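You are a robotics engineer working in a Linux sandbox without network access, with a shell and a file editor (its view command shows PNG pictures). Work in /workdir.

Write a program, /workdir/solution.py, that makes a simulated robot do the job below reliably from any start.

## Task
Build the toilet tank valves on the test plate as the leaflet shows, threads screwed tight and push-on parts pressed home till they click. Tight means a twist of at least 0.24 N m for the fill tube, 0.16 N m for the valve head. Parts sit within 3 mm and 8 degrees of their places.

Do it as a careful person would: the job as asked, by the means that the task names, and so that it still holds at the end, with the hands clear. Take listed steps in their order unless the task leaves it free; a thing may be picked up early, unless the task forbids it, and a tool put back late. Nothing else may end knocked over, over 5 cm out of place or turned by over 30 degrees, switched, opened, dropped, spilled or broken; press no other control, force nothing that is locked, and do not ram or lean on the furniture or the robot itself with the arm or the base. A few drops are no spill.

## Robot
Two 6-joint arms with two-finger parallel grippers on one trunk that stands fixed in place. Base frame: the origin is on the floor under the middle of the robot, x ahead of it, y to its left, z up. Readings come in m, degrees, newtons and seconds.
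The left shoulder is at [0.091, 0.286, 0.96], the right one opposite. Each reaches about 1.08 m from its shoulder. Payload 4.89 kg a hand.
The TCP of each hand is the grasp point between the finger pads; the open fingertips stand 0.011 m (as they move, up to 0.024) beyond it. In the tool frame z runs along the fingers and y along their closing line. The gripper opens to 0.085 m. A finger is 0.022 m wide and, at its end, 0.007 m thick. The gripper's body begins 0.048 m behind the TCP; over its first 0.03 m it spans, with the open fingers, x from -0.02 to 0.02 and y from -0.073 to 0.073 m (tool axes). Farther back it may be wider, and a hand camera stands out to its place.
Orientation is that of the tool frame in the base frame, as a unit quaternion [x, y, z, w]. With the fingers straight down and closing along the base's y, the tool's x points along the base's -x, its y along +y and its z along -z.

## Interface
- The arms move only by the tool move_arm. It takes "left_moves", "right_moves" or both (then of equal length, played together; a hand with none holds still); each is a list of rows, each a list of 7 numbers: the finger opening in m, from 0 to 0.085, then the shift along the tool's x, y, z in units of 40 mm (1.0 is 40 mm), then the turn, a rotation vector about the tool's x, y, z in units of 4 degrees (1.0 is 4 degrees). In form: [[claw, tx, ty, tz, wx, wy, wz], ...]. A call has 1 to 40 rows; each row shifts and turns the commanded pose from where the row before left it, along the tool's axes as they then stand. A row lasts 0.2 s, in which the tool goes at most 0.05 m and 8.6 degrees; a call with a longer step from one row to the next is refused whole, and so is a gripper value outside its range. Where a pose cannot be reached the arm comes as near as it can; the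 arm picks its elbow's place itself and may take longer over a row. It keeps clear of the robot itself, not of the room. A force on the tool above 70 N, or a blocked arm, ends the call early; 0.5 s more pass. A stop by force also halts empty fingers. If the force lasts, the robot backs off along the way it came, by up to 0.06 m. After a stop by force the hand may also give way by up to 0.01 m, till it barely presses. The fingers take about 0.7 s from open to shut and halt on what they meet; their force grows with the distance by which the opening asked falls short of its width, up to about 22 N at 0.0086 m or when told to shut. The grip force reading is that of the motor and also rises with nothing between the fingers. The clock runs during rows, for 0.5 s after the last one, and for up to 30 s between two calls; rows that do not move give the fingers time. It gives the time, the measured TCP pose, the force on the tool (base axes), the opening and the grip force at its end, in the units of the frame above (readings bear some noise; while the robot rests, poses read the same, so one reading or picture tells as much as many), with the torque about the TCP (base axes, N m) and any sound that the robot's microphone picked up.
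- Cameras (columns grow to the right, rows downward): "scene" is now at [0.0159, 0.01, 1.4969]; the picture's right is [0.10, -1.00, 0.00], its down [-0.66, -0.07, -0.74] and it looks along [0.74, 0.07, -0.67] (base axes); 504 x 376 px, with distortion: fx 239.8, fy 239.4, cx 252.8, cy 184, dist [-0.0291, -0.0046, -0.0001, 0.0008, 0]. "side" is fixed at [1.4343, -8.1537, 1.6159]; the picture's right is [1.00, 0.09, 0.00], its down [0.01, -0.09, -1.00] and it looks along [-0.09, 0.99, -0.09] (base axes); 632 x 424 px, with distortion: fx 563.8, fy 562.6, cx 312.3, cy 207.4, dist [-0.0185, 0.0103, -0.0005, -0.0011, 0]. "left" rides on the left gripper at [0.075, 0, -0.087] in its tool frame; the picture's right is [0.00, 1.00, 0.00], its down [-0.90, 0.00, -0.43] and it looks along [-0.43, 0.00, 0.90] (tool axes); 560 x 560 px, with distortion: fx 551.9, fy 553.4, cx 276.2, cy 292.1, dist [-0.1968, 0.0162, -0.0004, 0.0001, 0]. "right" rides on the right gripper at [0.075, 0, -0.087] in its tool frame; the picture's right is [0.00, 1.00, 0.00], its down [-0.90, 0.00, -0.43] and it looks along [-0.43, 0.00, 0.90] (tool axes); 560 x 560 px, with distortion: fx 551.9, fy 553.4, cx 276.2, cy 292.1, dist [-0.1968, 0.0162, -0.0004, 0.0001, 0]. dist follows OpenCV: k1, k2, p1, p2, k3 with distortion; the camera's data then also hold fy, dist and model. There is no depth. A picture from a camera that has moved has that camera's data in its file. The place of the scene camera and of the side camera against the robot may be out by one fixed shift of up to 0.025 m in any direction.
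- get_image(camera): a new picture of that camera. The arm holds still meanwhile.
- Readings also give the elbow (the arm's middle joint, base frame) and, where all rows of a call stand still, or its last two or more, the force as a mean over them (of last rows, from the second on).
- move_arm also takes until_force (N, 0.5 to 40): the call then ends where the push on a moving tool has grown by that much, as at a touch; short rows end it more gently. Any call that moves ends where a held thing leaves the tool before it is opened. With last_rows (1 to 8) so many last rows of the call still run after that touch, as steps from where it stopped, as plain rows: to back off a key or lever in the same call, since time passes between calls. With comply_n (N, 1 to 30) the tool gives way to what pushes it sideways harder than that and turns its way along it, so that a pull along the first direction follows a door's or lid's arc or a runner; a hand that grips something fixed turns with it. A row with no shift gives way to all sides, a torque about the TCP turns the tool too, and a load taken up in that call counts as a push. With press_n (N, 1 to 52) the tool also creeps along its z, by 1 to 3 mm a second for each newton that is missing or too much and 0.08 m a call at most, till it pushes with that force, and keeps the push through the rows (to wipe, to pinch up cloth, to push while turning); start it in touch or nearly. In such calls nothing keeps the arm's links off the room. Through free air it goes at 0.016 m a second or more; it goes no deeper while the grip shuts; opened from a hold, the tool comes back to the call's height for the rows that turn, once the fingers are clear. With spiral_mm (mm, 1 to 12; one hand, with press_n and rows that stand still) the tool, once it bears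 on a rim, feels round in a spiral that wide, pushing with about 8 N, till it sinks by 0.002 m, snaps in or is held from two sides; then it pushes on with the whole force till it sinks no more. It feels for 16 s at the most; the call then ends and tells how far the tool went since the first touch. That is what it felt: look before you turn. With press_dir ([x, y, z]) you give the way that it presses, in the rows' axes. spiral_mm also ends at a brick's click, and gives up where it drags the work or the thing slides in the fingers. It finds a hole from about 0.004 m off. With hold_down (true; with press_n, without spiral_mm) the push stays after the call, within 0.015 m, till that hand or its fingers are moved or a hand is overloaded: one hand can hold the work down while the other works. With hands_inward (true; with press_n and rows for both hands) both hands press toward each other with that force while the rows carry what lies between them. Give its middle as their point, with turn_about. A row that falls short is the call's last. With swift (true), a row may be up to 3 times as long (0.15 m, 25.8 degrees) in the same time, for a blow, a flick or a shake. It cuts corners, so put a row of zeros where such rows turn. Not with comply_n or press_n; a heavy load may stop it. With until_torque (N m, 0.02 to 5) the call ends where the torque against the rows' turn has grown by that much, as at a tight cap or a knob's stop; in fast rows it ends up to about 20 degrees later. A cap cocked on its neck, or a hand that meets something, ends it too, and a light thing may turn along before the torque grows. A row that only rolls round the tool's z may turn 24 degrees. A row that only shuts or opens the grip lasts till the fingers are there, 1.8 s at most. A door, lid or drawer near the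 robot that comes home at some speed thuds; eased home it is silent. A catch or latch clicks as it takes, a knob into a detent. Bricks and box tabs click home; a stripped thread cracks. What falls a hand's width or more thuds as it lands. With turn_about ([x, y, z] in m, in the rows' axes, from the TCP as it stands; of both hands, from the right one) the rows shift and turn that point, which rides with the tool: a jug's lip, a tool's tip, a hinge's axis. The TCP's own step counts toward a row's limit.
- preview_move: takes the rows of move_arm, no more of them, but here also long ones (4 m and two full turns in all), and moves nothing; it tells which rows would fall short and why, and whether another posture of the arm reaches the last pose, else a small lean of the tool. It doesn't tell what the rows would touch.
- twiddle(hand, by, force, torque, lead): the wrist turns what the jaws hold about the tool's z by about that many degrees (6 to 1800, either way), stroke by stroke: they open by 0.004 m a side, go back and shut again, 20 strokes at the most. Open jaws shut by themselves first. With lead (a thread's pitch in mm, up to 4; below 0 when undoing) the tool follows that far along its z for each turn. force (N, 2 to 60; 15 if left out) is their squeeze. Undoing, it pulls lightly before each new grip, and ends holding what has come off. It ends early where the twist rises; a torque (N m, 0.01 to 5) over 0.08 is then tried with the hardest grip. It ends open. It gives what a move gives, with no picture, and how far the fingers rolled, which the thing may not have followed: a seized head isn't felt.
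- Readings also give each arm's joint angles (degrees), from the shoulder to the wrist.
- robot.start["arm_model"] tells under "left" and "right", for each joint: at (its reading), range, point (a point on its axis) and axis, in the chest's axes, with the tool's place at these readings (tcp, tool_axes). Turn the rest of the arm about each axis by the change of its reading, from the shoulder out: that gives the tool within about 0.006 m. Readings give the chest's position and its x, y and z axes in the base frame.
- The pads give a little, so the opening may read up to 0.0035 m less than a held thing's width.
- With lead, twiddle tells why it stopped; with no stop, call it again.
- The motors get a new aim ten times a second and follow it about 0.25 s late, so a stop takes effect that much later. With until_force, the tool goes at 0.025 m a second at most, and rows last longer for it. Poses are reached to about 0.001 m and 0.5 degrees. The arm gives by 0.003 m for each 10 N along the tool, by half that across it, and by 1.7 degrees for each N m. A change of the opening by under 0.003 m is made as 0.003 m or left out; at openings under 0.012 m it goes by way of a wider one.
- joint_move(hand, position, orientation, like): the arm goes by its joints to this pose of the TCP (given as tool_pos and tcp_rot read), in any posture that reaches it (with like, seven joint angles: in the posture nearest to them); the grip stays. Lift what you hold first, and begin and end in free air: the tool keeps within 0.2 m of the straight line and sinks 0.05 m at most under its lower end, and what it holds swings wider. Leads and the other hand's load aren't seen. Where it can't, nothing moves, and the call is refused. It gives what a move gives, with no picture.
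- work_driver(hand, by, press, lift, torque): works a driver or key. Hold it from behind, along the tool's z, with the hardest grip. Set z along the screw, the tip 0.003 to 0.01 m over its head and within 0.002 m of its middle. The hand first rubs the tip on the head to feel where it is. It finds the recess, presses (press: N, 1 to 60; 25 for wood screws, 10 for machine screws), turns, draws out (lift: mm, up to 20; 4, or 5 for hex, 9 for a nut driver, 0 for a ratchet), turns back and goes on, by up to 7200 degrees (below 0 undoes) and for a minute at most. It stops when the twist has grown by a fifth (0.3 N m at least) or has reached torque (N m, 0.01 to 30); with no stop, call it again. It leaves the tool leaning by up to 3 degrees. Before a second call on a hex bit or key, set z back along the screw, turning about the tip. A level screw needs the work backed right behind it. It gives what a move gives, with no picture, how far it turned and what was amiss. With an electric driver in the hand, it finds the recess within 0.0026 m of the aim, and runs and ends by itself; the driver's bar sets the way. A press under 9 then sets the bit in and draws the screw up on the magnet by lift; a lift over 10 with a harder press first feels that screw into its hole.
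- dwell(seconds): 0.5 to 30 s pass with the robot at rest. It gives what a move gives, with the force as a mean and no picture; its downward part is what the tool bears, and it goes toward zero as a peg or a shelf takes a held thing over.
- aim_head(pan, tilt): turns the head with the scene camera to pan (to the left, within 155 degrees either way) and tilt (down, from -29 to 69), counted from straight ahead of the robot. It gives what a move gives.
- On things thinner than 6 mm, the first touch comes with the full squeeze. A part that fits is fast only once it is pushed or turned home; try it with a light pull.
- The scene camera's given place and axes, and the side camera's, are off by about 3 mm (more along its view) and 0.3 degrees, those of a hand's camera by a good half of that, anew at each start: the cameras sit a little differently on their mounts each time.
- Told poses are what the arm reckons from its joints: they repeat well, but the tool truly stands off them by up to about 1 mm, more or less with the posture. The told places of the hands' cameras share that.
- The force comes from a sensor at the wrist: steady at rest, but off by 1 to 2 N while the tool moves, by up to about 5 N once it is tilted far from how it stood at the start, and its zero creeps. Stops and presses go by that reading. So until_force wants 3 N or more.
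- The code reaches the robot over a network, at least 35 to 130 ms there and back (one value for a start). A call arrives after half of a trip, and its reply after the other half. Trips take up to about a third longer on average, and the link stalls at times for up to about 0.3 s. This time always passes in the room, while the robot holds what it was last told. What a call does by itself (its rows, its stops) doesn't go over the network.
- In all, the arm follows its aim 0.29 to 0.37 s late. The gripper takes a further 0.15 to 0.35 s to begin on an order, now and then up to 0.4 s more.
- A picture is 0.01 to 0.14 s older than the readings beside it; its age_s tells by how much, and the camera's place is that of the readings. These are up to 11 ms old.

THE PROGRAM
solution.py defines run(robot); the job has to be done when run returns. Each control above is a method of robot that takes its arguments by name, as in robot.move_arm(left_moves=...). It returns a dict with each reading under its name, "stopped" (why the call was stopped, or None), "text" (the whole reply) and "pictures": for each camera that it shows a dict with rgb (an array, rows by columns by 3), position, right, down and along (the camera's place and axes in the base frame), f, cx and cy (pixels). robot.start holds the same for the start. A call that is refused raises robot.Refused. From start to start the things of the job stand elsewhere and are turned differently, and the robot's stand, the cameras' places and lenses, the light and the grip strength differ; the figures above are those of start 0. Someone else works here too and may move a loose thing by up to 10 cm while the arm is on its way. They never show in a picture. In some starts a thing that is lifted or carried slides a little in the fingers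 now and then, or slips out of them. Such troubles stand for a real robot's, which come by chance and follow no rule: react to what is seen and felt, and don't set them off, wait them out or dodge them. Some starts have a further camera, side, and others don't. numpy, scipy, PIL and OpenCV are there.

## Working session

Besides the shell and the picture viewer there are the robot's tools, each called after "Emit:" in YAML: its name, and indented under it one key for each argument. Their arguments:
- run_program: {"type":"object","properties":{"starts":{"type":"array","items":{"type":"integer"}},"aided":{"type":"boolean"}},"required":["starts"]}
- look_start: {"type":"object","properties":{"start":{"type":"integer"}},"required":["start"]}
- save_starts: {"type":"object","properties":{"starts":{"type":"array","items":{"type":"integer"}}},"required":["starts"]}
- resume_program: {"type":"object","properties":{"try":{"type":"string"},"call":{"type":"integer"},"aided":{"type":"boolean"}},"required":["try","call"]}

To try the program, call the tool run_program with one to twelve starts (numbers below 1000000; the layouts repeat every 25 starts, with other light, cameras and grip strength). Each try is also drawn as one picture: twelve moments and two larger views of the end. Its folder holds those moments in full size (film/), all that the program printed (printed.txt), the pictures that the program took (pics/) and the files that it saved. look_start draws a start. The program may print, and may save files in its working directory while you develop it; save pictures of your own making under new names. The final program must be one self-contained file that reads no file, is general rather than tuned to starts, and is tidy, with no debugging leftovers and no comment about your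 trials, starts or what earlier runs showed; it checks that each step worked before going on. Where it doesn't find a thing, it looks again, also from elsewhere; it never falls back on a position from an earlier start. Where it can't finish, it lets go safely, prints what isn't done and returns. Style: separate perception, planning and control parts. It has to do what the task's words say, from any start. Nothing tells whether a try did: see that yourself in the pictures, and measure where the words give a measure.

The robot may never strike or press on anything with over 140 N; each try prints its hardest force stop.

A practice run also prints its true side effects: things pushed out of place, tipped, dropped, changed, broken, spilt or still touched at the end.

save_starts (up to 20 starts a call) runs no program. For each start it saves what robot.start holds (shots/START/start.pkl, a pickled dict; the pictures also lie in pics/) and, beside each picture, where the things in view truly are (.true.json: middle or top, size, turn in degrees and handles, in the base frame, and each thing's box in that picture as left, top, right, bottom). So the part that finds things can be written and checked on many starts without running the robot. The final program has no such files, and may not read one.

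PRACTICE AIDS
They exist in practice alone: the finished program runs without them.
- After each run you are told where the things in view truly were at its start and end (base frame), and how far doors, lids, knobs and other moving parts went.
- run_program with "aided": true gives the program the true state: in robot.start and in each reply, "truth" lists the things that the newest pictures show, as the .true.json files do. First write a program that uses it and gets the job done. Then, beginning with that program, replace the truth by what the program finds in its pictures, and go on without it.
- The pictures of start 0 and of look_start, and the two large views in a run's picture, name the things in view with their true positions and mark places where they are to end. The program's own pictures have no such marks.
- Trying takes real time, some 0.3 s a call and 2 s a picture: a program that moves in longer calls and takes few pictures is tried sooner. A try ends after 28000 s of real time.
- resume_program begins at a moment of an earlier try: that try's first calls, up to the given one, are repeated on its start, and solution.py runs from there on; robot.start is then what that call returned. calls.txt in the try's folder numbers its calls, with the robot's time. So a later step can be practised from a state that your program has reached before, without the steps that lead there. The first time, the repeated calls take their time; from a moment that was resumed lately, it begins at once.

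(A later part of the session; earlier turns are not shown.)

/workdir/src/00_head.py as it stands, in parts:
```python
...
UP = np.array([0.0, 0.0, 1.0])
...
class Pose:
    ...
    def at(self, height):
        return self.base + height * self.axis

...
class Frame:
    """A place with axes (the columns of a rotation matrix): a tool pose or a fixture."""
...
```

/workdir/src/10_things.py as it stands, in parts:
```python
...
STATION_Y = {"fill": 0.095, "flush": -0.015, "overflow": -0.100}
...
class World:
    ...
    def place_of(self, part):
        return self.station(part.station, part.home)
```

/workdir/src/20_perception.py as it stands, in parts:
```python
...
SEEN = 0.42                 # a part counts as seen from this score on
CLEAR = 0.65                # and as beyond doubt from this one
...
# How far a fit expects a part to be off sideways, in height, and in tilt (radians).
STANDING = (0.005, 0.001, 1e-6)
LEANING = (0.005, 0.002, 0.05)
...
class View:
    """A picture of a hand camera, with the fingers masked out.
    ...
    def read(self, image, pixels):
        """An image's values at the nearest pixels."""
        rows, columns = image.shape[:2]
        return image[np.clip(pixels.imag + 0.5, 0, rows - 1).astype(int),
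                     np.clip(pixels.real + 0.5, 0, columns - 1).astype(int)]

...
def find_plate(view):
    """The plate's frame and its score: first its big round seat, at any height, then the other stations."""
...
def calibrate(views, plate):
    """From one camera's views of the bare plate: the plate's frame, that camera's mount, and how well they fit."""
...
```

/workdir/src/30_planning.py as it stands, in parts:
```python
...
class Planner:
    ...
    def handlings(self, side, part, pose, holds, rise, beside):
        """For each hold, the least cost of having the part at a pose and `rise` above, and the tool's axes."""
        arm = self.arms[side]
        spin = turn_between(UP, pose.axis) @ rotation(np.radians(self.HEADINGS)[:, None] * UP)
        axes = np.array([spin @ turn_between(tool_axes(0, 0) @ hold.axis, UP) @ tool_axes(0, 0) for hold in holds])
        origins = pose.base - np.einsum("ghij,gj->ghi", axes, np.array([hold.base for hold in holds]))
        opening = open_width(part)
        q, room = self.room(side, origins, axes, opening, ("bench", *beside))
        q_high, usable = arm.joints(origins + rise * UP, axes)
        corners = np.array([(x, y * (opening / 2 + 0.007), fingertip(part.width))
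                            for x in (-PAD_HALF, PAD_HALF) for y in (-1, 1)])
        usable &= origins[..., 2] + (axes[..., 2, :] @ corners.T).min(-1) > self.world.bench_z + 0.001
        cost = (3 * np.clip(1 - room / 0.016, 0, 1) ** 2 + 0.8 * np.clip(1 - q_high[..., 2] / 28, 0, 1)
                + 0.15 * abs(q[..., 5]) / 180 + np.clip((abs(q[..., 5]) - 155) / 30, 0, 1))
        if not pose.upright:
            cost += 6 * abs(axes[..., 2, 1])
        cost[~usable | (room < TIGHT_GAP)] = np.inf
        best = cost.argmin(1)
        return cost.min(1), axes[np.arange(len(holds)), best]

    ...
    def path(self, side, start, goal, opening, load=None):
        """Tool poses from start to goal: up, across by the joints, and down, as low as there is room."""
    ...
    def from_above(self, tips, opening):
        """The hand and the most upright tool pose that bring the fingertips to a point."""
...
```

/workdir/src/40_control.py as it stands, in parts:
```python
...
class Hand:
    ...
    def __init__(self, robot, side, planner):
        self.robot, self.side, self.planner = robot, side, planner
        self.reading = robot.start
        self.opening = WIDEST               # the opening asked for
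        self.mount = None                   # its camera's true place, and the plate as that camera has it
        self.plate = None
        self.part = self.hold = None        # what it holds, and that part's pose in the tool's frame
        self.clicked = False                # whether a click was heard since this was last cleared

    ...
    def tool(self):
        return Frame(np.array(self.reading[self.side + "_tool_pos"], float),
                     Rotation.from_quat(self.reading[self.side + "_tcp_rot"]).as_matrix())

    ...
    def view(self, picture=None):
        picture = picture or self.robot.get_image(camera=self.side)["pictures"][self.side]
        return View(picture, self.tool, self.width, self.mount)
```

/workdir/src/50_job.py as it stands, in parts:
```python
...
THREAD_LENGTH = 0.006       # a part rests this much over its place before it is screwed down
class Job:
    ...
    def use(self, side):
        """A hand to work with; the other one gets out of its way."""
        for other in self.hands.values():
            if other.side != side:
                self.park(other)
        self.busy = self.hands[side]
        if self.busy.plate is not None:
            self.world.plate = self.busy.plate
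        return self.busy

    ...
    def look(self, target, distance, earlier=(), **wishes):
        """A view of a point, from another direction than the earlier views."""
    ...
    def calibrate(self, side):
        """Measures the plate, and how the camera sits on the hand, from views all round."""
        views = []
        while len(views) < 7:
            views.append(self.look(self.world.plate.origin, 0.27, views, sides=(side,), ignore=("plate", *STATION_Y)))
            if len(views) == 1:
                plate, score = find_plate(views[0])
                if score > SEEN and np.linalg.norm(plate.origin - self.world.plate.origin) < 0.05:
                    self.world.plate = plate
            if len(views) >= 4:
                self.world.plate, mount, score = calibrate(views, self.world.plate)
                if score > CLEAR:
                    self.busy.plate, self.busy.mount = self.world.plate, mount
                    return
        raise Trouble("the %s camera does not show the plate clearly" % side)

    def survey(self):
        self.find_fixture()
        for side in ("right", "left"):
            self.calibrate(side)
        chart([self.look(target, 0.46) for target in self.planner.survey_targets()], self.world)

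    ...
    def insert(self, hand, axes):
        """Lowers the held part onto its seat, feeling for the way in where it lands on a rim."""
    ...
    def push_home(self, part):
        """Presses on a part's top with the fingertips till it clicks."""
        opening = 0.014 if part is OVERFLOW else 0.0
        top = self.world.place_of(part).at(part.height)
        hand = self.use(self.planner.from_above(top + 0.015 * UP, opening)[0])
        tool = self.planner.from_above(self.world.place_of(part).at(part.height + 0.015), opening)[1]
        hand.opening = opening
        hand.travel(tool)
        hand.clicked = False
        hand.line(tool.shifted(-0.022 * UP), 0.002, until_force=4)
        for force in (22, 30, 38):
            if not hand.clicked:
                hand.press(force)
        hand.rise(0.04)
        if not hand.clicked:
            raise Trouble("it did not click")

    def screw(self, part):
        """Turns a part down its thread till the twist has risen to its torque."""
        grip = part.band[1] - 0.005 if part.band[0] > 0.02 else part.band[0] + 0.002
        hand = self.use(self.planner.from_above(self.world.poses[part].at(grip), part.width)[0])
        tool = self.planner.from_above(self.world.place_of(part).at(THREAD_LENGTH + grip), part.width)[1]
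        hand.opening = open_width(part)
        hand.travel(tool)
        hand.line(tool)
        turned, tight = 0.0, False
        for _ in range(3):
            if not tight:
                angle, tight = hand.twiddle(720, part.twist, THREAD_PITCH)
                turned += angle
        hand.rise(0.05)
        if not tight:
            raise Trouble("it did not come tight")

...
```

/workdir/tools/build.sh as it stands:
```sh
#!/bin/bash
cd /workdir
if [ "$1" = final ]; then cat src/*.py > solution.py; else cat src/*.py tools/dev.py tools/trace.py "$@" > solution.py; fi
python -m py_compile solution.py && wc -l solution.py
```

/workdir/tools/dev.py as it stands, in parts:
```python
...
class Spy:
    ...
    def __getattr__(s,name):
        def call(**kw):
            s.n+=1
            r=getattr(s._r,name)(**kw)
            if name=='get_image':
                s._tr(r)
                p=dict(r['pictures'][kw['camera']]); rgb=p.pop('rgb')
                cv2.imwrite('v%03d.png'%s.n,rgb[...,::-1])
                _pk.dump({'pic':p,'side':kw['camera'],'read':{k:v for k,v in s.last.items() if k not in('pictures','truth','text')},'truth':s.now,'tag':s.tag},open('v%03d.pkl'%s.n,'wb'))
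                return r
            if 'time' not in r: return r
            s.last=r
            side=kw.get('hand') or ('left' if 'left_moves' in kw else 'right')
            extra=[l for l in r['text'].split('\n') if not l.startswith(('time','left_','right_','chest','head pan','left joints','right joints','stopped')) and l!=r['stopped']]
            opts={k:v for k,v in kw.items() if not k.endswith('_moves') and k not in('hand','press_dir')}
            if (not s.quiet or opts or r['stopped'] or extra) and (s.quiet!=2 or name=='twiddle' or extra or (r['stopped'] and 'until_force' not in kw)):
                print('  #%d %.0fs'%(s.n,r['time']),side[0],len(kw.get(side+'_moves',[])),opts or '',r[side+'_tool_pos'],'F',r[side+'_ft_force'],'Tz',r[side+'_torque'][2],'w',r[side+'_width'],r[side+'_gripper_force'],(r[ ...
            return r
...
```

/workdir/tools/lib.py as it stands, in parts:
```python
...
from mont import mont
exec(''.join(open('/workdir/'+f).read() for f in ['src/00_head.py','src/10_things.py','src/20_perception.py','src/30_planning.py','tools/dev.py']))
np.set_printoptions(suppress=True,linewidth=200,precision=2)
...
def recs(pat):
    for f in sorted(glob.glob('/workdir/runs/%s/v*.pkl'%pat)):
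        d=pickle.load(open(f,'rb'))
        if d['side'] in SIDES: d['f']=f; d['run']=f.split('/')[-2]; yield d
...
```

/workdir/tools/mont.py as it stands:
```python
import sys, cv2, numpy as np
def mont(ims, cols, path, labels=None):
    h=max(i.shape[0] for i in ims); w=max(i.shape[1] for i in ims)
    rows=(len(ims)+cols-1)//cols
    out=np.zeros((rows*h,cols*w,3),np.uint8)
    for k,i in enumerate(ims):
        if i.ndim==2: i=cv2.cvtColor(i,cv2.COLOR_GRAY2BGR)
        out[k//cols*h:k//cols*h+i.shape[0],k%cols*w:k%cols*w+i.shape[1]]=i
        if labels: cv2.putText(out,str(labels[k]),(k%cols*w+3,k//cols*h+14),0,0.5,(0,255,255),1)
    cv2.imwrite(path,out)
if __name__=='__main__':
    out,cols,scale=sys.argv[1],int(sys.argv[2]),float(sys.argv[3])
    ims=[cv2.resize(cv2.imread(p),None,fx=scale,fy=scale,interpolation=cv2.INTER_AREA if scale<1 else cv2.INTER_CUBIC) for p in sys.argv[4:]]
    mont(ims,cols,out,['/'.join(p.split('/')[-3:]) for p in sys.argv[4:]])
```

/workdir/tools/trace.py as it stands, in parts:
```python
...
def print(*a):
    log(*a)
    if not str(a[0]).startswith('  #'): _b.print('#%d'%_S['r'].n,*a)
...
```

```bash
cd /workdir && cut -c1-230 runs/014_start6/log.txt | grep -v "until_force': 6" | sed 's/the push on the tool//' | head -150
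```

```text
find_plate 0.42 [818.1 -74.7 497.9]
find_plate 0.23 [1073.8  -80.8  441.6]
find_plate 0.74 [820.1 -69.  759.2]
find_plate 0.42 [819.4 -65.7 764.6]
calibrate 0.86 [820.2 -69.3 765. ] -0.06 [-0.2  1.  -2.4]
find_plate 0.89 [819.  -68.4 767.7]
calibrate 0.90 [820.1 -68.9 766.2] 0.01 [-0.7  0.1  1.8]
chart leaflet [250. -36. -26.] rack True
== find shank gasket #33
 found 1 views score 0.97 [-146.    15.5  -26.5] [  0.  -0. 100.] err [ 0.2  1.4 -1.8] tilt 0
 take left Grasp(tilt=0, height=np.float64(0.0015), across=np.float64(0.0), depth=0.0, cost=0.0) final True cost 0.0
 held 0.80 moved [-0.2  0.1 -0.1] 0.0 err [ 0.6 -0.5 -1. ] tilt 0
 held 0.60 moved [-0.2  0.1 -0.1] 0.0 err [ 0.5 -0.6 -0.7] tilt 1
  #47 140s l 18 {'until_force': 4} [0.8196, 0.0256, 0.8182] F [0.1, -0.5, 0.3] Tz 0.0 w 0.0378 9.4 stopped in row 7 (left hand): the force on the tool changed by as much as was asked; the commanded pose now lies on the  
SPIRAL shank gasket [ 0.7 -0.7 28.2]
  #48 147s l 5 {'press_n': 8, 'spiral_mm': 5} [0.8176, 0.0249, 0.7886] F [0.0, -0.4, 2.0] Tz -0.01 w 0.041 22.9 stopped in row 5 (left hand): it sank and bears again, or is held from two sides; the commanded pose is now the measur
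  #49 148s l 4 {'until_force': 4} [0.8176, 0.0249, 0.7886] F [0.0, -0.5, 1.5] Tz -0.02 w 0.041 22.9 stopped in row 3 (left hand): the force on the tool changed by as much as was asked; the commanded pose now lies on the  
 inserted [-0.7 -1.6 -1.4]
 seated 0.89 [-0.1 -0.6 -1.2] err [ 0.9  0.5 -1.4] tilt 0
== find fill tube #53
 found 1 views score 0.84 [-48.4 369.1  -4.8] [-63.2  77.2  -6.6] err [-1.1  1.3  0.8] tilt 92
 take left Grasp(tilt=np.int64(70), height=0.1, across=0.0, depth=0.006, cost=np.float64(1.1666666666666667)) final True cost 1.6
 held 0.72 moved [ 0.1 -0.3  0.1] 0.0 err [-0.5  1.2 -0.2] tilt 92
 held 0.79 moved [-0.2  0.3 -0.2] 0.0 err [ 0.7 -0.2  1.6] tilt 1
  #67 187s l 15 {'until_force': 4} [0.8034, 0.0299, 0.8888] F [0.3, -5.1, -0.8] Tz 0.22 w 0.0269 42.9 stopped in row 12 (left hand): the force on the tool changed by as much as was asked; the commanded pose now lies on the 
 inserted [ 0.5 -1.4  7.1]
  #72 249s l 0 {'by': 720, 'force': 20, 'torque': 0.32, 'lead': 2} [0.8201, 0.0248, 0.8982] F [-0.1, 0.1, 0.3] Tz 0.0 w 0.0394 0.0  ['fingers rolled: 720.0', 'strokes: 6']
  #73 287s l 0 {'by': 720, 'force': 20, 'torque': 0.32, 'lead': 2} [0.8201, 0.0247, 0.8965] F [-0.2, 0.0, 0.2] Tz -0.01 w 0.0394 0.1 the twist at the wrist rose to the torque asked for ['fingers rolled: 368.0', 'strokes: 5']
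 seated 0.61 [-1.   0.1  0.3] err [-0.5  1.   0.9] tilt 0
== find float cup #76
 found 1 views score 0.96 [116.9  37.8 -26.4] [  0.  -0. 100.] err [ 0.   1.  -0.2] tilt 0
 take left Grasp(tilt=45, height=0.036, across=0.0, depth=0.012, cost=0.75) final True cost 0.8
 held 0.91 moved [0.  0.1 0.5] 0.1 err [-0.9  1.  -0.3] tilt 0
 held 0.94 moved [-0.7  0.2  0.2] 0.2 err [-1.  0.  0.] tilt 0
  #89 317s l 36 {'until_force': 4} [0.814, 0.0273, 0.9386] F [0.4, -1.5, -0.7] Tz 0.11 w 0.0566 42.4 stopped in row 10 (left hand): the force on the tool changed by as much as was asked; the commanded pose now lies on the 
SPIRAL float cup [  0.   -0.6 108.1]
  #90 330s l 5 {'press_n': 8, 'spiral_mm': 5} [0.8136, 0.0276, 0.8585] F [-2.9, -4.2, -0.1] Tz 0.11 w 0.0566 42.0  
  #91 333s l 16 {'until_force': 4} [0.8135, 0.0277, 0.8305] F [-1.8, -2.0, 0.5] Tz 0.12 w 0.0566 41.7 stopped in row 14 (left hand): the force on the tool changed by as much as was asked; the commanded pose now lies on the 
 inserted [-0.5 -0.1 -0. ]
 seated 0.97 [0.5 0.6 0.1] err [-0.5  0.7  0.2] tilt 0
== find valve head #95
 found 1 views score 0.71 [-136.2  117.7  -27. ] [ -0.  -0. 100.] err [ 0.8  0.7 -2. ] tilt 0
valve head: no hand has room to take it
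== find valve head #99
 found 1 views score 0.75 [-136.4  117.6  -26.9] [ -0.  -0. 100.] err [ 0.6  0.7 -2. ] tilt 0
valve head: no hand has room to take it
== find valve head #103
 found 1 views score 0.72 [-136.3  117.8  -26.9] [ -0.  -0. 100.] err [ 0.7  0.9 -1.9] tilt 0
valve head: no hand has room to take it
== find valve head #107
 found 1 views score 0.78 [-136.3  117.9  -26.8] [ -0.  -0. 100.] err [ 0.7  1.  -1.8] tilt 0
valve head: no hand has room to take it
== find valve head #111
 found 1 views score 0.75 [-136.4  117.7  -26.7] [ -0.  -0. 100.] err [ 0.6  0.8 -1.8] tilt 0
valve head: no hand has room to take it
== find valve head #115
 found 1 views score 0.74 [-136.7  117.9  -26. ] [ -0.  -0. 100.] err [ 0.3  1.  -1. ] tilt 0
 take left Grasp(tilt=0, height=np.float64(0.0015), across=np.float64(0.0), depth=0.0, cost=0.0) final True cost 0.0
 held 0.68 moved [-0.1  0.3 -0. ] 0.1 err [ 0.3 -0.3 -0.7] tilt 0
 held 0.73 moved [-0.   0.3 -0. ] 0.0 err [ 0.7 -0.2 -0.8] tilt 0
  #128 397s l 14 {'until_force': 4} [0.8195, 0.0247, 0.9291] F [-0.1, -1.2, 0.6] Tz 0.0 w 0.0441 42.3 stopped in row 11 (left hand): the force on the tool changed by as much as was asked; the commanded pose now lies on the 
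 inserted [-0.1 -1.   6.5]
  #133 456s l 0 {'by': 720, 'force': 20, 'torque': 0.21, 'lead': 2} [0.8199, 0.0245, 0.9276] F [0.0, -0.7, -0.2] Tz 0.0 w 0.0651 0.0  ['fingers rolled: 720.0', 'strokes: 6']
  #134 495s l 0 {'by': 720, 'force': 20, 'torque': 0.21, 'lead': 2} [0.8196, 0.0244, 0.9273] F [-0.3, -0.3, -0.1] Tz 0.0 w 0.0655 0.1 the twist at the wrist rose to the torque asked for ['fingers rolled: 343.0', 'strokes: 5']
 seated 0.68 [ 0.1 -0.2  0.7] err [ 0.1  0.9 -0.3] tilt 0
== find valve seal #137
 found 1 views score 0.89 [-87.9  33.9 -26. ] [ -0.  -0. 100.] err [0.2 1.  0.2] tilt 0
 take left Grasp(tilt=0, height=np.float64(0.0035), across=np.float64(0.0), depth=0.0, cost=0.0) final True cost 0.0
 held 0.64 moved [0. 0. 0.] 0.0 err [-0.1 -0.1 -0.6] tilt 0
 held 0.74 moved [0. 0. 0.] 0.0 err [-0.2 -0.9  0.2] tilt 0
  #150 518s l 15 {'until_force': 4} [0.8204, 0.0257, 0.9491] F [-0.5, -0.8, 0.9] Tz 0.0 w 0.023 17.5 stopped in row 14 (left hand): the force on the tool changed by as much as was asked; the commanded pose now lies on the 
 inserted [ 0.2 -0.2  0.7]
 seated 0.73 [ 0.3  0.6 -0.4] err [ 0.3  0.8 -0.2] tilt 0
== find valve cap #154
 found 1 views score 1.00 [233.4 269.3 -26.1] [  0.   0. 100.] err [0.4 0.4 0.5] tilt 0
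 take left Grasp(tilt=27, height=np.float64(0.0037699524986977333), across=np.float64(0.006), depth=0.0, cost=0.9) final True cost 1.1
 held 0.77 moved [-0.4  0.1 -0.4] 0.0 err [ 0.1  0.  -0.2] tilt 0
 held 0.75 moved [-0.1  0.1 -0.2] 0.1 err [-0.3  0.1  0. ] tilt 1
  #167 546s l 15 {'until_force': 4} [0.816, 0.0265, 0.9482] F [0.4, -2.0, -0.8] Tz 0.06 w 0.0468 42.8 stopped in row 10 (left hand): the force on the tool changed by as much as was asked; the commanded pose now lies on the 
SPIRAL valve cap [ 0.1 -0.7  6.8]
  #168 552s l 5 {'press_n': 8, 'spiral_mm': 5} [0.8148, 0.0254, 0.9427] F [1.4, -1.3, 0.8] Tz 0.12 w 0.0464 41.7 stopped in row 5 (left hand): it sank and bears again, or is held from two sides; the commanded pose is now the measu
  #169 554s l 7 {'until_force': 4} [0.8148, 0.0255, 0.9427] F [0.6, -1.3, 1.1] Tz 0.11 w 0.0464 41.1 stopped in row 3 (left hand): the force on the tool changed by as much as was asked; the commanded pose now lies on the  
 inserted [-0.7 -1.4  1.4]
  #170 555s l 5 {'press_n': 15} [0.815, 0.0259, 0.9415] F [2.6, 1.7, 14.7] Tz 0.13 w 0.0464 41.5  ['heard: snap']
 seated 0.87 [ 0.2 -0.8 -0.5] err [ 0.3  0.3 -0.8] tilt 0
== find flush seal #174
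 found 1 views score 0.99 [-139.7 -283.4  -26.2] [  0.  -0. 100.] err [ 0.4  0.7 -0.8] tilt 0
 take right Grasp(tilt=0, height=np.float64(0.003), across=np.float64(0.0), depth=0.0, cost=0.0) final True cost 0.0
 held 0.86 moved [0.5 0.2 0.7] 0.1 err [ 0.4  0.5 -2.3] tilt 0
 held 0.77 moved [-0.3  0.1  0.1] 0.0 err [-0.2 -0.1 -2.1] tilt 0
  #188 592s r 14 {'until_force': 4} [0.8211, -0.0842, 0.7947] F [1.0, -0.1, 1.1] Tz 0.01 w 0.0581 21.9 stopped in row 12 (right hand): the force on the tool changed by as much as was asked; the commanded pose now lies on th 
 inserted [ 0.8  0.3 -0.3]
 seated 0.80 [0.2 0.4 1. ] err [-0.7  0.1 -0.7] tilt 0
== find guide post #192
 found 1 views score 0.90 [ 50.6 319.7 -19.1] [ -0.  -0. 100.] err [ 0.6  0.8 -0.7] tilt 0
 take left Grasp(tilt=10, height=0.095, across=0.0, depth=0.012, cost=0.16666666666666666) final True cost 0.4
 held 0.79 moved [-0.6  0.3 -0.1] 0.2 err [ 0.3 -0.1 -1.2] tilt 0
 held 0.74 moved [0.5 0.2 0.1] 0.1 err [-0.1  0.5 -0.9] tilt 1
  #206 629s l 15 {'until_force': 4} [0.817, -0.0835, 0.8795] F [-0.3, -1.2, 0.0] Tz 0.04 w 0.014 42.8 stopped in row 12 (left hand): the force on the tool changed by as much as was asked; the commanded pose now lies on the 
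 inserted [-0.6 -0.1  0.4]
  #207 631s l 5 {'press_n': 15} [0.8171, -0.0844, 0.8783] F [-0.9, -1.9, 12.6] Tz 0.02 w 0.014 42.9  ['heard: snap']
 seated 0.83 [-0.  -0.2 -1. ] err [-0.   1.  -1.6] tilt 0
== find flush canister #211
 found 1 views score 0.85 [ 99.9 -58.7 -26.5] [  0.   0. 100.] err [ 0.  -0.  -0.9] tilt 0
 take right Grasp(tilt=5, height=0.07, across=0.0, depth=0.012, cost=0.08333333333333333) final True cost 0.3
 held 0.86 moved [-0.1  0.3  0.1] 0.2 err [-0.3  0.3 -1.7] tilt 0
 held 0.81 moved [-0.3  0.1  0.1] 0.2 err [-0.5  0.1 -1.9] tilt 0
  #225 669s r 35 {'until_force': 4} [0.8208, -0.0851, 0.8586] F [0.0, -0.2, 0.8] Tz 0.02 w 0.0566 41.9 stopped in row 33 (right hand): the force on the tool changed by as much as was asked; the commanded pose now lies on th 
 inserted [ 0.9 -0.2 -0.4]
 seated 0.73 [-0.3 -0.2  0.3] err [-1.   0.6 -1.1] tilt 0
== find stop knob #229
 found 1 views score 1.00 [-137.9  -65.1  -26.2] [ -0.  -0. 100.] err [ 0.2  0.8 -1.2] tilt 0
 take right Grasp(tilt=0, height=np.float64(0.0015), across=np.float64(0.0), depth=0.0, cost=0.0) final True cost 0.0
 held 0.96 moved [0.4 0.1 0.3] 0.0 err [ 0.2  0.2 -2.1] tilt 0
 held 0.84 moved [0.2 0.1 0.2] 0.0 err [ 0.1  0.2 -2.4] tilt 1
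  #242 694s r 14 {'until_force': 4} [0.8202, -0.084, 0.9192] F [1.5, -1.1, 0.3] Tz 0.02 w 0.0277 42.7 stopped in row 7 (right hand): the force on the tool changed by as much as was asked; the commanded pose now lies on the 
SPIRAL stop knob [0.1 0.6 9.4]
  #243 701s r 5 {'press_n': 8, 'spiral_mm': 5} [0.8197, -0.086, 0.9105] F [0.9, 1.8, 0.0] Tz 0.0 w 0.0277 42.4 stopped in row 5 (right hand): it sank and bears again, or is held from two sides; the commanded pose is now the measur
  #244 702s r 5 {'until_force': 4} [0.8199, -0.0859, 0.9105] F [0.0, 0.4, 0.5] Tz 0.0 w 0.0277 43.0 stopped in row 3 (right hand): the force on the tool changed by as much as was asked; the commanded pose now lies on the 
 inserted [ 0.  -1.1  0.7]
  #245 704s r 5 {'press_n': 15} [0.8199, -0.0857, 0.9093] F [-1.0, 2.5, 14.4] Tz 0.03 w 0.0277 42.8  ['heard: snap']
 seated 0.75 [ 0.1 -0.1  0.3] err [ 0.3  0.7 -1.7] tilt 0
== find overflow tube #249
 found 1 views score 0.95 [ 50.4 249.8 -18.8] [ -0.  -0. 100.] err [ 0.4  0.9 -0.7] tilt 0
 take left Grasp(tilt=20, height=0.105, across=0.0, depth=0.012, cost=0.3333333333333333) final True cost 0.3
 held 0.87 moved [-1.1  0.1 -0.3] 0.2 err [ 0.9 -0.4 -0.3] tilt 1
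 held 0.74 moved [0.3 0.2 0.2] 0.0 err [ 0.5  0.2 -0.4] tilt 1
  #263 740s l 15 {'until_force': 4} [0.8165, -0.1671, 0.8885] F [0.0, -1.8, 0.4] Tz 0.04 w 0.0273 42.9 stopped in row 12 (left hand): the force on the tool changed by as much as was asked; the commanded pose now lies on the 
 inserted [ 0.  -0.5  0.7]
  #264 742s l 5 {'press_n': 15} [0.816, -0.1669, 0.8881] F [-1.7, -2.2, 14.3] Tz 0.06 w 0.0273 43.1  
  #265 743s l 5 {'press_n': 21} [0.8158, -0.1675, 0.8873] F [-2.0, -2.2, 20.6] Tz 0.07 w 0.0273 42.8  ['heard: snap']
 seated 0.91 [ 0.1 -0.2 -0.4] err [ 0.2  0.9 -0.2] tilt 0
END 755s
```

```bash
cd /workdir && python - <<'EOF'
def sub(f,*pairs):
    s=open(f).read()
    for a,b in pairs:
        assert a in s,(f,a)
        s=s.replace(a,b)
    open(f,'w').write(s)
sub('src/20_perception.py',('STANDING = (0.005, 0.001, 1e-6)','STANDING = (0.005, 1e-6, 1e-6)'))
sub('src/30_planning.py',('> self.world.bench_z + 0.001','> self.world.bench_z + 0.0005'))
sub('src/40_control.py',('''        self.mount = None                   # its camera's true place, and the plate as that camera has it
        self.plate = None
''','''        self.mount = None                   # its camera's true place in the frame of the told one
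        self.offset = np.zeros(3)           # what its told places lack to agree with the other hand's
'''),('''Frame(np.array(self.reading[self.side + "_tool_pos"], float),''','''Frame(self.reading[self.side + "_tool_pos"] + self.offset,'''),
('''        return View(picture, self.tool,''','''        return View(dict(picture, position=picture["position"] + self.offset), self.tool,'''))
sub('src/50_job.py',('''        if self.busy.plate is not None:
            self.world.plate = self.busy.plate
''',''),
('''        """Measures the plate, and how the camera sits on the hand, from views all round."""
        views = []
''','''        """From views all round: the plate as a hand has it, and how the camera sits on that hand."""
        plate, views = self.world.plate, []
'''),
('''            views.append(self.look(self.world.plate.origin, 0.27, views, sides=(side,), ignore=("plate", *STATION_Y)))
            if len(views) == 1:
                plate, score = find_plate(views[0])
                if score > SEEN and np.linalg.norm(plate.origin - self.world.plate.origin) < 0.05:
                    self.world.plate = plate
            if len(views) >= 4:
                self.world.plate, mount, score = calibrate(views, self.world.plate)
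                if score > CLEAR:
                    self.busy.plate, self.busy.mount = self.world.plate, mount
                    return
''','''            views.append(self.look(plate.origin, 0.27, views, sides=(side,), ignore=("plate", *STATION_Y)))
            if len(views) == 1:
                closer, score = find_plate(views[0])
                if score > SEEN and np.linalg.norm(closer.origin - plate.origin) < 0.05:
                    plate = closer
            if len(views) >= 4:
                plate, mount, score = calibrate(views, plate)
                if score > CLEAR:
                    return plate, mount
'''),
('''        for side in ("right", "left"):
            self.calibrate(side)
''','''        left, right = self.hands["left"], self.hands["right"]
        self.world.plate, right.mount = self.calibrate("right")
        plate, left.mount = self.calibrate("left")
        left.offset = self.world.plate.origin - plate.origin
'''),
('''        top = self.world.place_of(part).at(part.height)
        hand = self.use(self.planner.from_above(top + 0.015 * UP, opening)[0])
        tool = self.planner.from_above(self.world.place_of(part).at(part.height + 0.015), opening)[1]
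''','''        side, tool = self.planner.from_above(self.world.place_of(part).at(part.height + 0.015), opening)
        hand = self.use(side)
'''),
('''        hand = self.use(self.planner.from_above(self.world.poses[part].at(grip), part.width)[0])
        tool = self.planner.from_above(self.world.place_of(part).at(THREAD_LENGTH + grip), part.width)[1]
''','''        side, tool = self.planner.from_above(self.world.poses[part].at(grip), part.width)
        hand = self.use(side)
'''))
sub('tools/dev.py',("(r['stopped'] or '')[:120]","(r['stopped'] or '').replace('the force on the tool changed by as much as was asked','FORCE').replace('stopped in ','').split('; the commanded')[0][:160]"))
EOF
tools/build.sh
```

```text
1788 solution.py
```

Emit:
run_program:
  starts: [0,3,8,16,19,7,11,4]
  aided: true

```text
start 0: the program ran to its end; ended at 759 s after 262 calls; force stops 0; side effects: none; picture: runs/015_start0/film.png
truly, at the start (base frame, m): shank gasket middle [0.69, -0.226, 0.745], turned -102.0 degrees; float cup middle [1.028, 0.078, 0.764], turned -172.0 degrees; valve seal middle [0.768, 0.26, 0.746], turned -27.0 degrees; flush seal middle [0.762, -0.331, 0.745], turned -142.0 degrees; flush canister middle [0.694, -0.071, 0.782], turned -165.0 degrees; fill tube middle [0.698, 0.077, 0.756], turned 96.0 degrees; valve head middle [0.782, 0.364, 0.753], turned 69.0 degrees; valve cap middle [1.011, 0.235, 0.751], turned -167.0 degrees; guide post middle [0.92, 0.25, 0.81], turned -90.0 degrees; stop knob middle [0.772, -0.055, 0.749], turned 127.0 degrees; overflow tube middle [0.92, 0.18, 0.808], turned -90.0 degrees
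truly, at the end (base frame, m): shank gasket middle [0.869, 0.025, 0.771], turned -180.0 degrees; float cup middle [0.871, 0.025, 0.812], turned 180.0 degrees; flush seal middle [0.869, -0.084, 0.777], turned -112.0 degrees; flush canister middle [0.87, -0.085, 0.825], turned -168.0 degrees; fill tube middle [0.87, 0.025, 0.843], turned 150.0 degrees; valve head middle [0.87, 0.025, 0.912], turned 52.0 degrees; valve cap middle [0.87, 0.025, 0.928], turned -143.0 degrees; guide post middle [0.87, -0.085, 0.835], turned -90.0 degrees; stop knob middle [0.87, -0.085, 0.895], turned 121.0 degrees; overflow tube middle [0.87, -0.17, 0.832], turned -127.0 degrees
#41 shank gasket: it is no longer where it was
#45 NOTICE flush canister [-207.6 -138.7  -26. ] [-176.1   -1.9  -26. ] err [-0.6  0.  -0.5] tilt 0
#101 SPIRAL float cup [  0.6   0.1 107.5]
#216 SPIRAL flush canister [ 0.4  0.4 11.1]
#262 END 759s

start 3: the program ran to its end; ended at 638 s after 236 calls; force stops 0; side effects: none; picture: runs/015_start3/film.png
truly, at the start (base frame, m): shank gasket middle [0.699, 0.322, 0.745], turned -113.0 degrees; float cup middle [0.43, 0.48, 0.764], turned -165.0 degrees; valve seal middle [0.381, 0.599, 0.746], turned 70.0 degrees; flush seal middle [0.525, 0.384, 0.745], turned -143.0 degrees; flush canister middle [0.779, 0.112, 0.782], turned 75.0 degrees; fill tube middle [0.545, 0.532, 0.756], turned 19.0 degrees; valve head middle [0.462, 0.632, 0.753], turned 125.0 degrees; valve cap middle [0.714, 0.612, 0.751], turned -27.0 degrees; guide post middle [0.544, 0.686, 0.81], turned -45.0 degrees; stop knob middle [0.949, 0.294, 0.749], turned 130.0 degrees; overflow tube middle [0.594, 0.636, 0.808], turned -45.0 degrees
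truly, at the end (base frame, m): shank gasket middle [0.668, 0.492, 0.771], turned -113.0 degrees; float cup middle [0.669, 0.492, 0.812], turned -180.0 degrees; valve seal middle [0.667, 0.492, 0.927], turned 40.0 degrees; flush seal middle [0.745, 0.414, 0.777], turned -142.0 degrees; flush canister middle [0.747, 0.414, 0.825], turned 100.0 degrees; fill tube middle [0.668, 0.491, 0.843], turned -175.0 degrees; valve head middle [0.668, 0.491, 0.912], turned 86.0 degrees; valve cap middle [0.668, 0.491, 0.928], turned -40.0 degrees; guide post middle [0.746, 0.414, 0.835], turned -57.0 degrees; stop knob middle [0.746, 0.414, 0.895], turned 141.0 degrees; overflow tube middle [0.806, 0.354, 0.832], turned -76.0 degrees
#138 SPIRAL valve cap [0.1 0.3 6.9]
#236 END 638s

start 8: the program ran to its end; ended at 252 s after 89 calls; force stops 0; side effects: none; picture: runs/015_start8/film.png
truly, at the start (base frame, m): shank gasket middle [0.781, 0.301, 0.745], turned 12.0 degrees; float cup middle [0.645, -0.006, 0.764], turned 53.0 degrees; valve seal middle [0.72, 0.237, 0.746], turned 151.0 degrees; flush seal middle [0.677, -0.237, 0.745], turned 95.0 degrees; flush canister middle [0.945, -0.031, 0.782], turned 143.0 degrees; fill tube middle [0.88, 0.15, 0.756], turned 160.0 degrees; valve head middle [0.708, 0.32, 0.753], turned -88.0 degrees; valve cap middle [0.696, 0.462, 0.751], turned 104.0 degrees; guide post middle [0.87, 0.3, 0.81], turned -90.0 degrees; stop knob middle [0.794, -0.237, 0.749], turned 23.0 degrees; overflow tube middle [0.87, 0.23, 0.808], turned -90.0 degrees
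truly, at the end (base frame, m): shank gasket middle [0.82, 0.076, 0.771], turned -7.0 degrees; float cup middle [0.645, -0.006, 0.764], turned 53.0 degrees; valve seal middle [0.72, 0.237, 0.746], turned 151.0 degrees; flush seal middle [0.677, -0.237, 0.745], turned 95.0 degrees; flush canister middle [0.945, -0.031, 0.782], turned 143.0 degrees; fill tube middle [0.88, 0.15, 0.756], turned 160.0 degrees; valve head middle [0.708, 0.32, 0.753], turned -88.0 degrees; valve cap middle [0.696, 0.462, 0.751], turned 104.0 degrees; guide post middle [0.87, 0.3, 0.81], turned -90.0 degrees; stop knob middle [0.794, -0.237, 0.749], turned 23.0 degrees; overflow tube middle [0.87, 0.23, 0.808], turned -90.0 degrees
#50 SPIRAL shank gasket [ 0.4  0.8 27.3]
#58 fill tube: no hand has room to take it
#62 fill tube: no hand has room to take it
#66 fill tube: no hand has room to take it
#70 fill tube: no hand has room to take it
#74 fill tube: no hand has room to take it
#78 fill tube: no hand has room to take it
#82 fill tube: no hand has room to take it
#86 fill tube: no hand has room to take it
#88 Stopped: it could not be fitted
#89 END 252s

start 16: the program ran to its end; ended at 362 s after 115 calls; force stops 0; side effects: none; picture: runs/015_start16/film.png
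truly, at the start (base frame, m): shank gasket middle [0.783, 0.386, 0.745], turned 32.0 degrees; float cup middle [0.646, -0.06, 0.764], turned -164.0 degrees; valve seal middle [0.614, 0.007, 0.746], turned 45.0 degrees; flush seal middle [0.95, -0.368, 0.745], turned 88.0 degrees; flush canister middle [0.696, -0.203, 0.782], turned 66.0 degrees; fill tube middle [0.749, 0.136, 0.756], turned -169.0 degrees; valve head middle [0.769, 0.238, 0.753], turned -159.0 degrees; valve cap middle [0.678, 0.404, 0.751], turned -53.0 degrees; guide post middle [0.87, 0.2, 0.81], turned -90.0 degrees; stop knob middle [0.657, -0.305, 0.749], turned -108.0 degrees; overflow tube middle [0.87, 0.13, 0.808], turned -90.0 degrees
truly, at the end (base frame, m): shank gasket middle [0.82, -0.025, 0.771], turned 5.0 degrees; float cup middle [0.82, -0.025, 0.812], turned -164.0 degrees; valve seal middle [0.614, 0.007, 0.746], turned 45.0 degrees; flush seal middle [0.95, -0.368, 0.745], turned 88.0 degrees; flush canister middle [0.696, -0.203, 0.782], turned 66.0 degrees; fill tube middle [0.82, -0.025, 0.843], turned 145.0 degrees; valve head middle [0.769, 0.238, 0.753], turned -159.0 degrees; valve cap middle [0.678, 0.404, 0.751], turned -53.0 degrees; guide post middle [0.87, 0.2, 0.81], turned -90.0 degrees; stop knob middle [0.657, -0.305, 0.749], turned -108.0 degrees; overflow tube middle [0.87, 0.13, 0.808], turned -90.0 degrees
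#31 CHART wrong valve head
#45 SPIRAL shank gasket [-0.3  0.2 28.4]
#65 SPIRAL fill tube [ 0.4 -0.3 20.6]
#98 valve head: no hand can look there
#100 valve head: no hand can look there
#102 valve head: no hand can look there
#104 valve head: no hand can look there
#106 valve head: no hand can look there
#108 valve head: no hand can look there
#110 valve head: no hand can look there
#112 valve head: no hand can look there
#114 Stopped: it could not be fitted
#115 END 362s

start 19: the program ran to its end; ended at 767 s after 264 calls; force stops 0; side effects: none; picture: runs/015_start19/film.png
truly, at the start (base frame, m): shank gasket middle [0.655, -0.097, 0.745], turned 4.0 degrees; float cup middle [0.655, 0.055, 0.764], turned -75.0 degrees; valve seal middle [0.926, -0.054, 0.746], turned 93.0 degrees; flush seal middle [0.662, -0.271, 0.745], turned -17.0 degrees; flush canister middle [0.994, -0.19, 0.782], turned -140.0 degrees; fill tube middle [0.915, 0.255, 0.76], turned -44.0 degrees; valve head middle [0.711, 0.292, 0.753], turned 165.0 degrees; valve cap middle [0.765, 0.137, 0.751], turned -107.0 degrees; guide post middle [0.87, 0.2, 0.81], turned -90.0 degrees; stop knob middle [0.8, -0.338, 0.749], turned -112.0 degrees; overflow tube middle [0.87, 0.13, 0.808], turned -90.0 degrees
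truly, at the end (base frame, m): shank gasket middle [0.821, -0.025, 0.771], turned 11.0 degrees; float cup middle [0.82, -0.025, 0.812], turned -87.0 degrees; valve seal middle [0.82, -0.024, 0.927], turned 87.0 degrees; flush seal middle [0.82, -0.135, 0.777], turned 7.0 degrees; flush canister middle [0.82, -0.135, 0.825], turned -138.0 degrees; fill tube middle [0.82, -0.025, 0.843], turned -119.0 degrees; valve head middle [0.82, -0.025, 0.912], turned 87.0 degrees; valve cap middle [0.82, -0.025, 0.928], turned -119.0 degrees; guide post middle [0.82, -0.135, 0.835], turned -126.0 degrees; stop knob middle [0.82, -0.135, 0.895], turned -87.0 degrees; overflow tube middle [0.82, -0.22, 0.832], turned -120.0 degrees
#80 SPIRAL fill tube [ 0.8 -0.1 19.4]
#218 SPIRAL flush canister [ 0.3  0.2 86.1]
#237 SPIRAL stop knob [0.5 0.2 9.7]
#264 END 767s

start 7: the program ran to its end; ended at 243 s after 84 calls; force stops 0; side effects: none; picture: runs/015_start7/film.png
truly, at the start (base frame, m): shank gasket middle [0.693, 0.348, 0.745], turned -128.0 degrees; float cup middle [0.706, 0.226, 0.764], turned -90.0 degrees; valve seal middle [0.945, 0.052, 0.746], turned 126.0 degrees; flush seal middle [0.778, -0.307, 0.745], turned -28.0 degrees; flush canister middle [0.916, -0.055, 0.782], turned 174.0 degrees; fill tube middle [0.821, 0.104, 0.756], turned -91.0 degrees; valve head middle [0.652, -0.054, 0.753], turned -50.0 degrees; valve cap middle [0.685, 0.035, 0.751], turned -62.0 degrees; guide post middle [0.87, 0.25, 0.81], turned -90.0 degrees; stop knob middle [0.918, -0.353, 0.749], turned -75.0 degrees; overflow tube middle [0.87, 0.18, 0.808], turned -90.0 degrees
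truly, at the end (base frame, m): shank gasket middle [0.82, 0.025, 0.771], turned -151.0 degrees; float cup middle [0.706, 0.226, 0.764], turned -90.0 degrees; valve seal middle [0.945, 0.052, 0.746], turned 126.0 degrees; flush seal middle [0.778, -0.307, 0.745], turned -28.0 degrees; flush canister middle [0.916, -0.055, 0.782], turned 174.0 degrees; fill tube middle [0.821, 0.104, 0.756], turned -91.0 degrees; valve head middle [0.652, -0.054, 0.753], turned -50.0 degrees; valve cap middle [0.685, 0.035, 0.751], turned -62.0 degrees; guide post middle [0.87, 0.25, 0.81], turned -90.0 degrees; stop knob middle [0.918, -0.353, 0.749], turned -75.0 degrees; overflow tube middle [0.87, 0.18, 0.808], turned -90.0 degrees
#45 SPIRAL shank gasket [ 0.3 -0.6 27.8]
#53 fill tube: no hand has room to take it
#57 fill tube: no hand has room to take it
#61 fill tube: no hand has room to take it
#65 fill tube: no hand has room to take it
#69 fill tube: no hand has room to take it
#73 fill tube: no hand has room to take it
#77 fill tube: no hand has room to take it
#81 fill tube: no hand has room to take it
#83 Stopped: it could not be fitted
#84 END 243s

start 11: the program ran to its end; ended at 781 s after 276 calls; force stops 0; side effects: none; picture: runs/015_start11/film.png
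truly, at the start (base frame, m): shank gasket middle [0.733, 0.101, 0.745], turned -117.0 degrees; float cup middle [0.996, 0.022, 0.764], turned 42.0 degrees; valve seal middle [0.824, 0.092, 0.746], turned -112.0 degrees; flush seal middle [0.747, -0.036, 0.745], turned 59.0 degrees; flush canister middle [0.946, -0.365, 0.782], turned 38.0 degrees; fill tube middle [0.723, 0.203, 0.756], turned -168.0 degrees; valve head middle [0.732, 0.351, 0.753], turned -100.0 degrees; valve cap middle [0.849, 0.279, 0.751], turned -159.0 degrees; guide post middle [0.92, 0.2, 0.81], turned -90.0 degrees; stop knob middle [0.879, -0.506, 0.749], turned -168.0 degrees; overflow tube middle [0.92, 0.13, 0.808], turned -90.0 degrees
truly, at the end (base frame, m): shank gasket middle [0.871, -0.025, 0.771], turned -131.0 degrees; float cup middle [0.87, -0.025, 0.812], turned 40.0 degrees; flush seal middle [0.869, -0.136, 0.777], turned 65.0 degrees; flush canister middle [0.871, -0.135, 0.825], turned 57.0 degrees; fill tube middle [0.87, -0.025, 0.843], turned -92.0 degrees; valve head middle [0.87, -0.025, 0.912], turned -123.0 degrees; valve cap middle [0.87, -0.025, 0.928], turned -170.0 degrees; guide post middle [0.87, -0.135, 0.835], turned -96.0 degrees; stop knob middle [0.87, -0.135, 0.895], turned -142.0 degrees; overflow tube middle [0.87, -0.22, 0.832], turned -108.0 degrees
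#38 shank gasket: it is no longer where it was
#71 SPIRAL fill tube [-0.5  0.5 11.5]
#73 SPIRAL fill tube [ 0.2  0.8 11.3]
#98 SPIRAL float cup [  0.9   0.2 118.4]
#153 valve cap: it left the fingers
#170 SPIRAL valve cap [ 0.2 -0.1  7.7]
#249 PUSH from top stop knob
#276 END 781s

start 4: the program ran to its end; ended at 769 s after 273 calls; force stops 0; side effects: none; picture: runs/015_start4/film.png
truly, at the start (base frame, m): shank gasket middle [0.817, 0.425, 0.745], turned -166.0 degrees; float cup middle [0.729, 0.12, 0.764], turned 60.0 degrees; valve seal middle [0.688, 0.289, 0.746], turned -59.0 degrees; flush seal middle [0.833, -0.318, 0.745], turned -11.0 degrees; flush canister middle [0.749, -0.086, 0.782], turned 17.0 degrees; fill tube middle [0.985, 0.123, 0.756], turned -90.0 degrees; valve head middle [0.688, -0.003, 0.753], turned -86.0 degrees; valve cap middle [1.026, 0.398, 0.751], turned -61.0 degrees; guide post middle [0.92, 0.25, 0.81], turned -90.0 degrees; stop knob middle [0.756, -0.272, 0.749], turned -140.0 degrees; overflow tube middle [0.92, 0.18, 0.808], turned -90.0 degrees
truly, at the end (base frame, m): shank gasket middle [0.87, 0.025, 0.771], turned 163.0 degrees; float cup middle [0.869, 0.026, 0.812], turned 47.0 degrees; flush seal middle [0.87, -0.085, 0.777], turned 13.0 degrees; flush canister middle [0.87, -0.084, 0.825], turned 11.0 degrees; fill tube middle [0.87, 0.025, 0.843], turned 6.0 degrees; valve head middle [0.87, 0.025, 0.912], turned -75.0 degrees; valve cap middle [0.87, 0.025, 0.928], turned -79.0 degrees; guide post middle [0.87, -0.085, 0.835], turned -81.0 degrees; stop knob middle [0.87, -0.085, 0.895], turned -126.0 degrees; overflow tube middle [0.87, -0.17, 0.832], turned -126.0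 degrees
#72 fill tube: the left hand was stopped: stopped in row 22 (left hand): the held thing left the tool; the commanded pose is now the measured one
#89 SPIRAL fill tube [-0.3 -0.3 21.6]
#113 SPIRAL float cup [ 0.  -0.3  9.6]
#208 SPIRAL guide post [ 0.1  0.1 13.6]
#273 END 769s
```

```bash
cd /workdir && sed -n 7,22p runs/015_start0/log.txt | cut -c1-200; sed -n 7,16p runs/015_start11/log.txt | cut -c1-200; python - <<'EOF'
import sys; sys.path.insert(0,'tools')
from lib import *
ims=[];lb=[]
for run in ('015_start0','015_start11'):
    for d in recs(run):
        n=int(d['f'][-7:-4])
        if 28<n<52:
            ims.append(cv2.resize(cv2.imread(d['f'][:-3]+'png')[::-1,::-1],None,fx=.45,fy=.45)); lb.append('%d %s'%(n,d['tag']))
            print(run,n,d['side'],d['read'][d['side']+'_tool_pos'],{k:d['truth'][k]['centre'] for k in('shank gasket','flush canister') if k in d['truth']})
mont(ims,7,'tmp/m.png',lb)
EOF
```

```text
find_plate 0.88 [867.7 -71.3 767.6]
calibrate 0.88 [868.7 -69.2 767. ] -0.00 [ 1.1  0.  -0.2]
chart leaflet [ 148. -156.  -26.] rack True
== find shank gasket #36
 found 1 views score 0.92 [-180.  -157.1  -26. ] [  0.  -0. 100.] err [-1.1 -0.5 -1.5] tilt 0
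 take left Grasp(tilt=0, height=np.float64(0.0015), across=np.float64(0.0), depth=0.0, cost=0.0) final True cost 0.1
shank gasket: it is no longer where it was
== find shank gasket #43
NOTICE flush canister [-207.6 -138.7  -26. ] [-176.1   -1.9  -26. ] err [-0.6  0.  -0.5] tilt 0
 found 1 views score 0.97 [-181.3 -180.5  -26. ] [ -0.  -0. 100.] err [-0.5  0.1 -1.5] tilt 0
 take right Grasp(tilt=13, height=np.float64(0.0030971524858414414), across=np.float64(0.0039000000000000003), depth=0.0, cost=0.43333333333333335) final True cost 0.5
  #54 152s r 5 {'until_force': 6} [0.6886, -0.2514, 0.7647] F [0.0, 0.7, -0.1] Tz 0.01 w 0.0573 0.1  
 held 0.56 moved [-0.2  0.  -0.1] 0.0 err [-0.2  0.1 -2. ] tilt 0
 held 0.54 moved [0.2 0.  0.2] 0.0 err [ 0.3 -0.6 -1.5] tilt 0
  #61 168s r 18 {'until_force': 4} [0.8679, 0.0244, 0.7905] F [0.3, 0.2, 1.5] Tz 0.02 w 0.042 13.5 row 16 (right hand): FORCE 
 inserted [-0.4  0.1 -0.4]
calibrate 0.90 [ 869.3 -121.9  767.6] -0.27 [-1.1  1.6  2. ]
chart leaflet [232.  68. -26.] rack True
== find shank gasket #34
 found 1 views score 0.94 [-138.5  220.2  -26. ] [  0.   0. 100.] err [-1.  -0.1 -1.7] tilt 0
 take right Grasp(tilt=0, height=np.float64(0.0015), across=np.float64(0.0), depth=0.0, cost=0.0) final True cost 0.1
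shank gasket: it is no longer where it was
== find shank gasket #40
 found 1 views score 0.86 [-209.6  238.7  -26. ] [  0.   0. 100.] err [ 0.   0.7 -1.7] tilt 0
 take right Grasp(tilt=0, height=np.float64(0.0015), across=np.float64(0.0), depth=0.0, cost=0.0) final True cost 0.1
  #46 121s r 6 {'until_force': 6} [0.6609, 0.1203, 0.7623] F [-0.4, 0.1, 0.2] Tz 0.0 w 0.0571 0.0  
015_start0 29 left [0.6742, 0.0181, 1.0751] {'shank gasket': [0.69, -0.226, 0.745], 'flush canister': [0.694, -0.071, 0.782]}
015_start0 31 left [0.8627, 0.0396, 1.0502] {'shank gasket': [0.69, -0.226, 0.745], 'flush canister': [0.694, -0.071, 0.782]}
015_start0 34 right [0.6672, -0.3652, 1.073] {'shank gasket': [0.69, -0.226, 0.745], 'flush canister': [0.694, -0.071, 0.782]}
015_start0 36 right [0.9031, -0.3898, 1.0734] {'shank gasket': [0.69, -0.226, 0.745], 'flush canister': [0.694, -0.071, 0.782]}
015_start0 38 right [0.6574, -0.2255, 0.9063] {'shank gasket': [0.69, -0.226, 0.745], 'flush canister': [0.694, -0.071, 0.782]}
015_start0 41 left [0.6918, -0.2238, 0.7928] {'shank gasket': [0.688, -0.249, 0.745], 'flush canister': [0.662, -0.208, 0.783]}
015_start0 45 left [0.6605, -0.2049, 0.9074] {'shank gasket': [0.688, -0.25, 0.745], 'flush canister': [0.662, -0.208, 0.782]}
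015_start0 48 right [0.7841, -0.3256, 1.0003] {'shank gasket': [0.688, -0.25, 0.745], 'flush canister': [0.662, -0.208, 0.782]}
015_start0 50 right [0.6704, -0.2791, 0.9059] {'shank gasket': [0.688, -0.25, 0.745], 'flush canister': [0.662, -0.208, 0.782]}
015_start11 29 left [0.8637, -0.0126, 1.0509] {'shank gasket': [0.733, 0.101, 0.745], 'flush canister': [0.946, -0.365, 0.782]}
015_start11 32 right [0.6657, -0.4163, 1.0726] {'shank gasket': [0.733, 0.101, 0.745], 'flush canister': [0.946, -0.365, 0.782]}
015_start11 34 right [0.9067, -0.4172, 1.0732] {'shank gasket': [0.733, 0.101, 0.745], 'flush canister': [0.946, -0.365, 0.782]}
015_start11 36 right [0.701, 0.0869, 0.9039] {'shank gasket': [0.733, 0.101, 0.745], 'flush canister': [0.946, -0.365, 0.782]}
015_start11 38 right [0.7322, 0.1011, 0.7881] {'shank gasket': [0.673, 0.117, 0.745], 'flush canister': [0.946, -0.365, 0.782]}
015_start11 42 right [0.701, 0.087, 0.9059] {'shank gasket': [0.661, 0.119, 0.745], 'flush canister': [0.946, -0.365, 0.782]}
015_start11 44 right [0.6615, 0.1195, 0.7879] {'shank gasket': [0.661, 0.119, 0.745], 'flush canister': [0.946, -0.365, 0.782]}
015_start11 49 right [0.6611, 0.1194, 0.792] {'shank gasket': [0.662, 0.119, 0.775], 'flush canister': [0.946, -0.365, 0.782]}
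015_start11 51 right [0.8696, -0.025, 0.8286] {'shank gasket': [0.87, -0.026, 0.811], 'flush canister': [0.946, -0.365, 0.782]}
```

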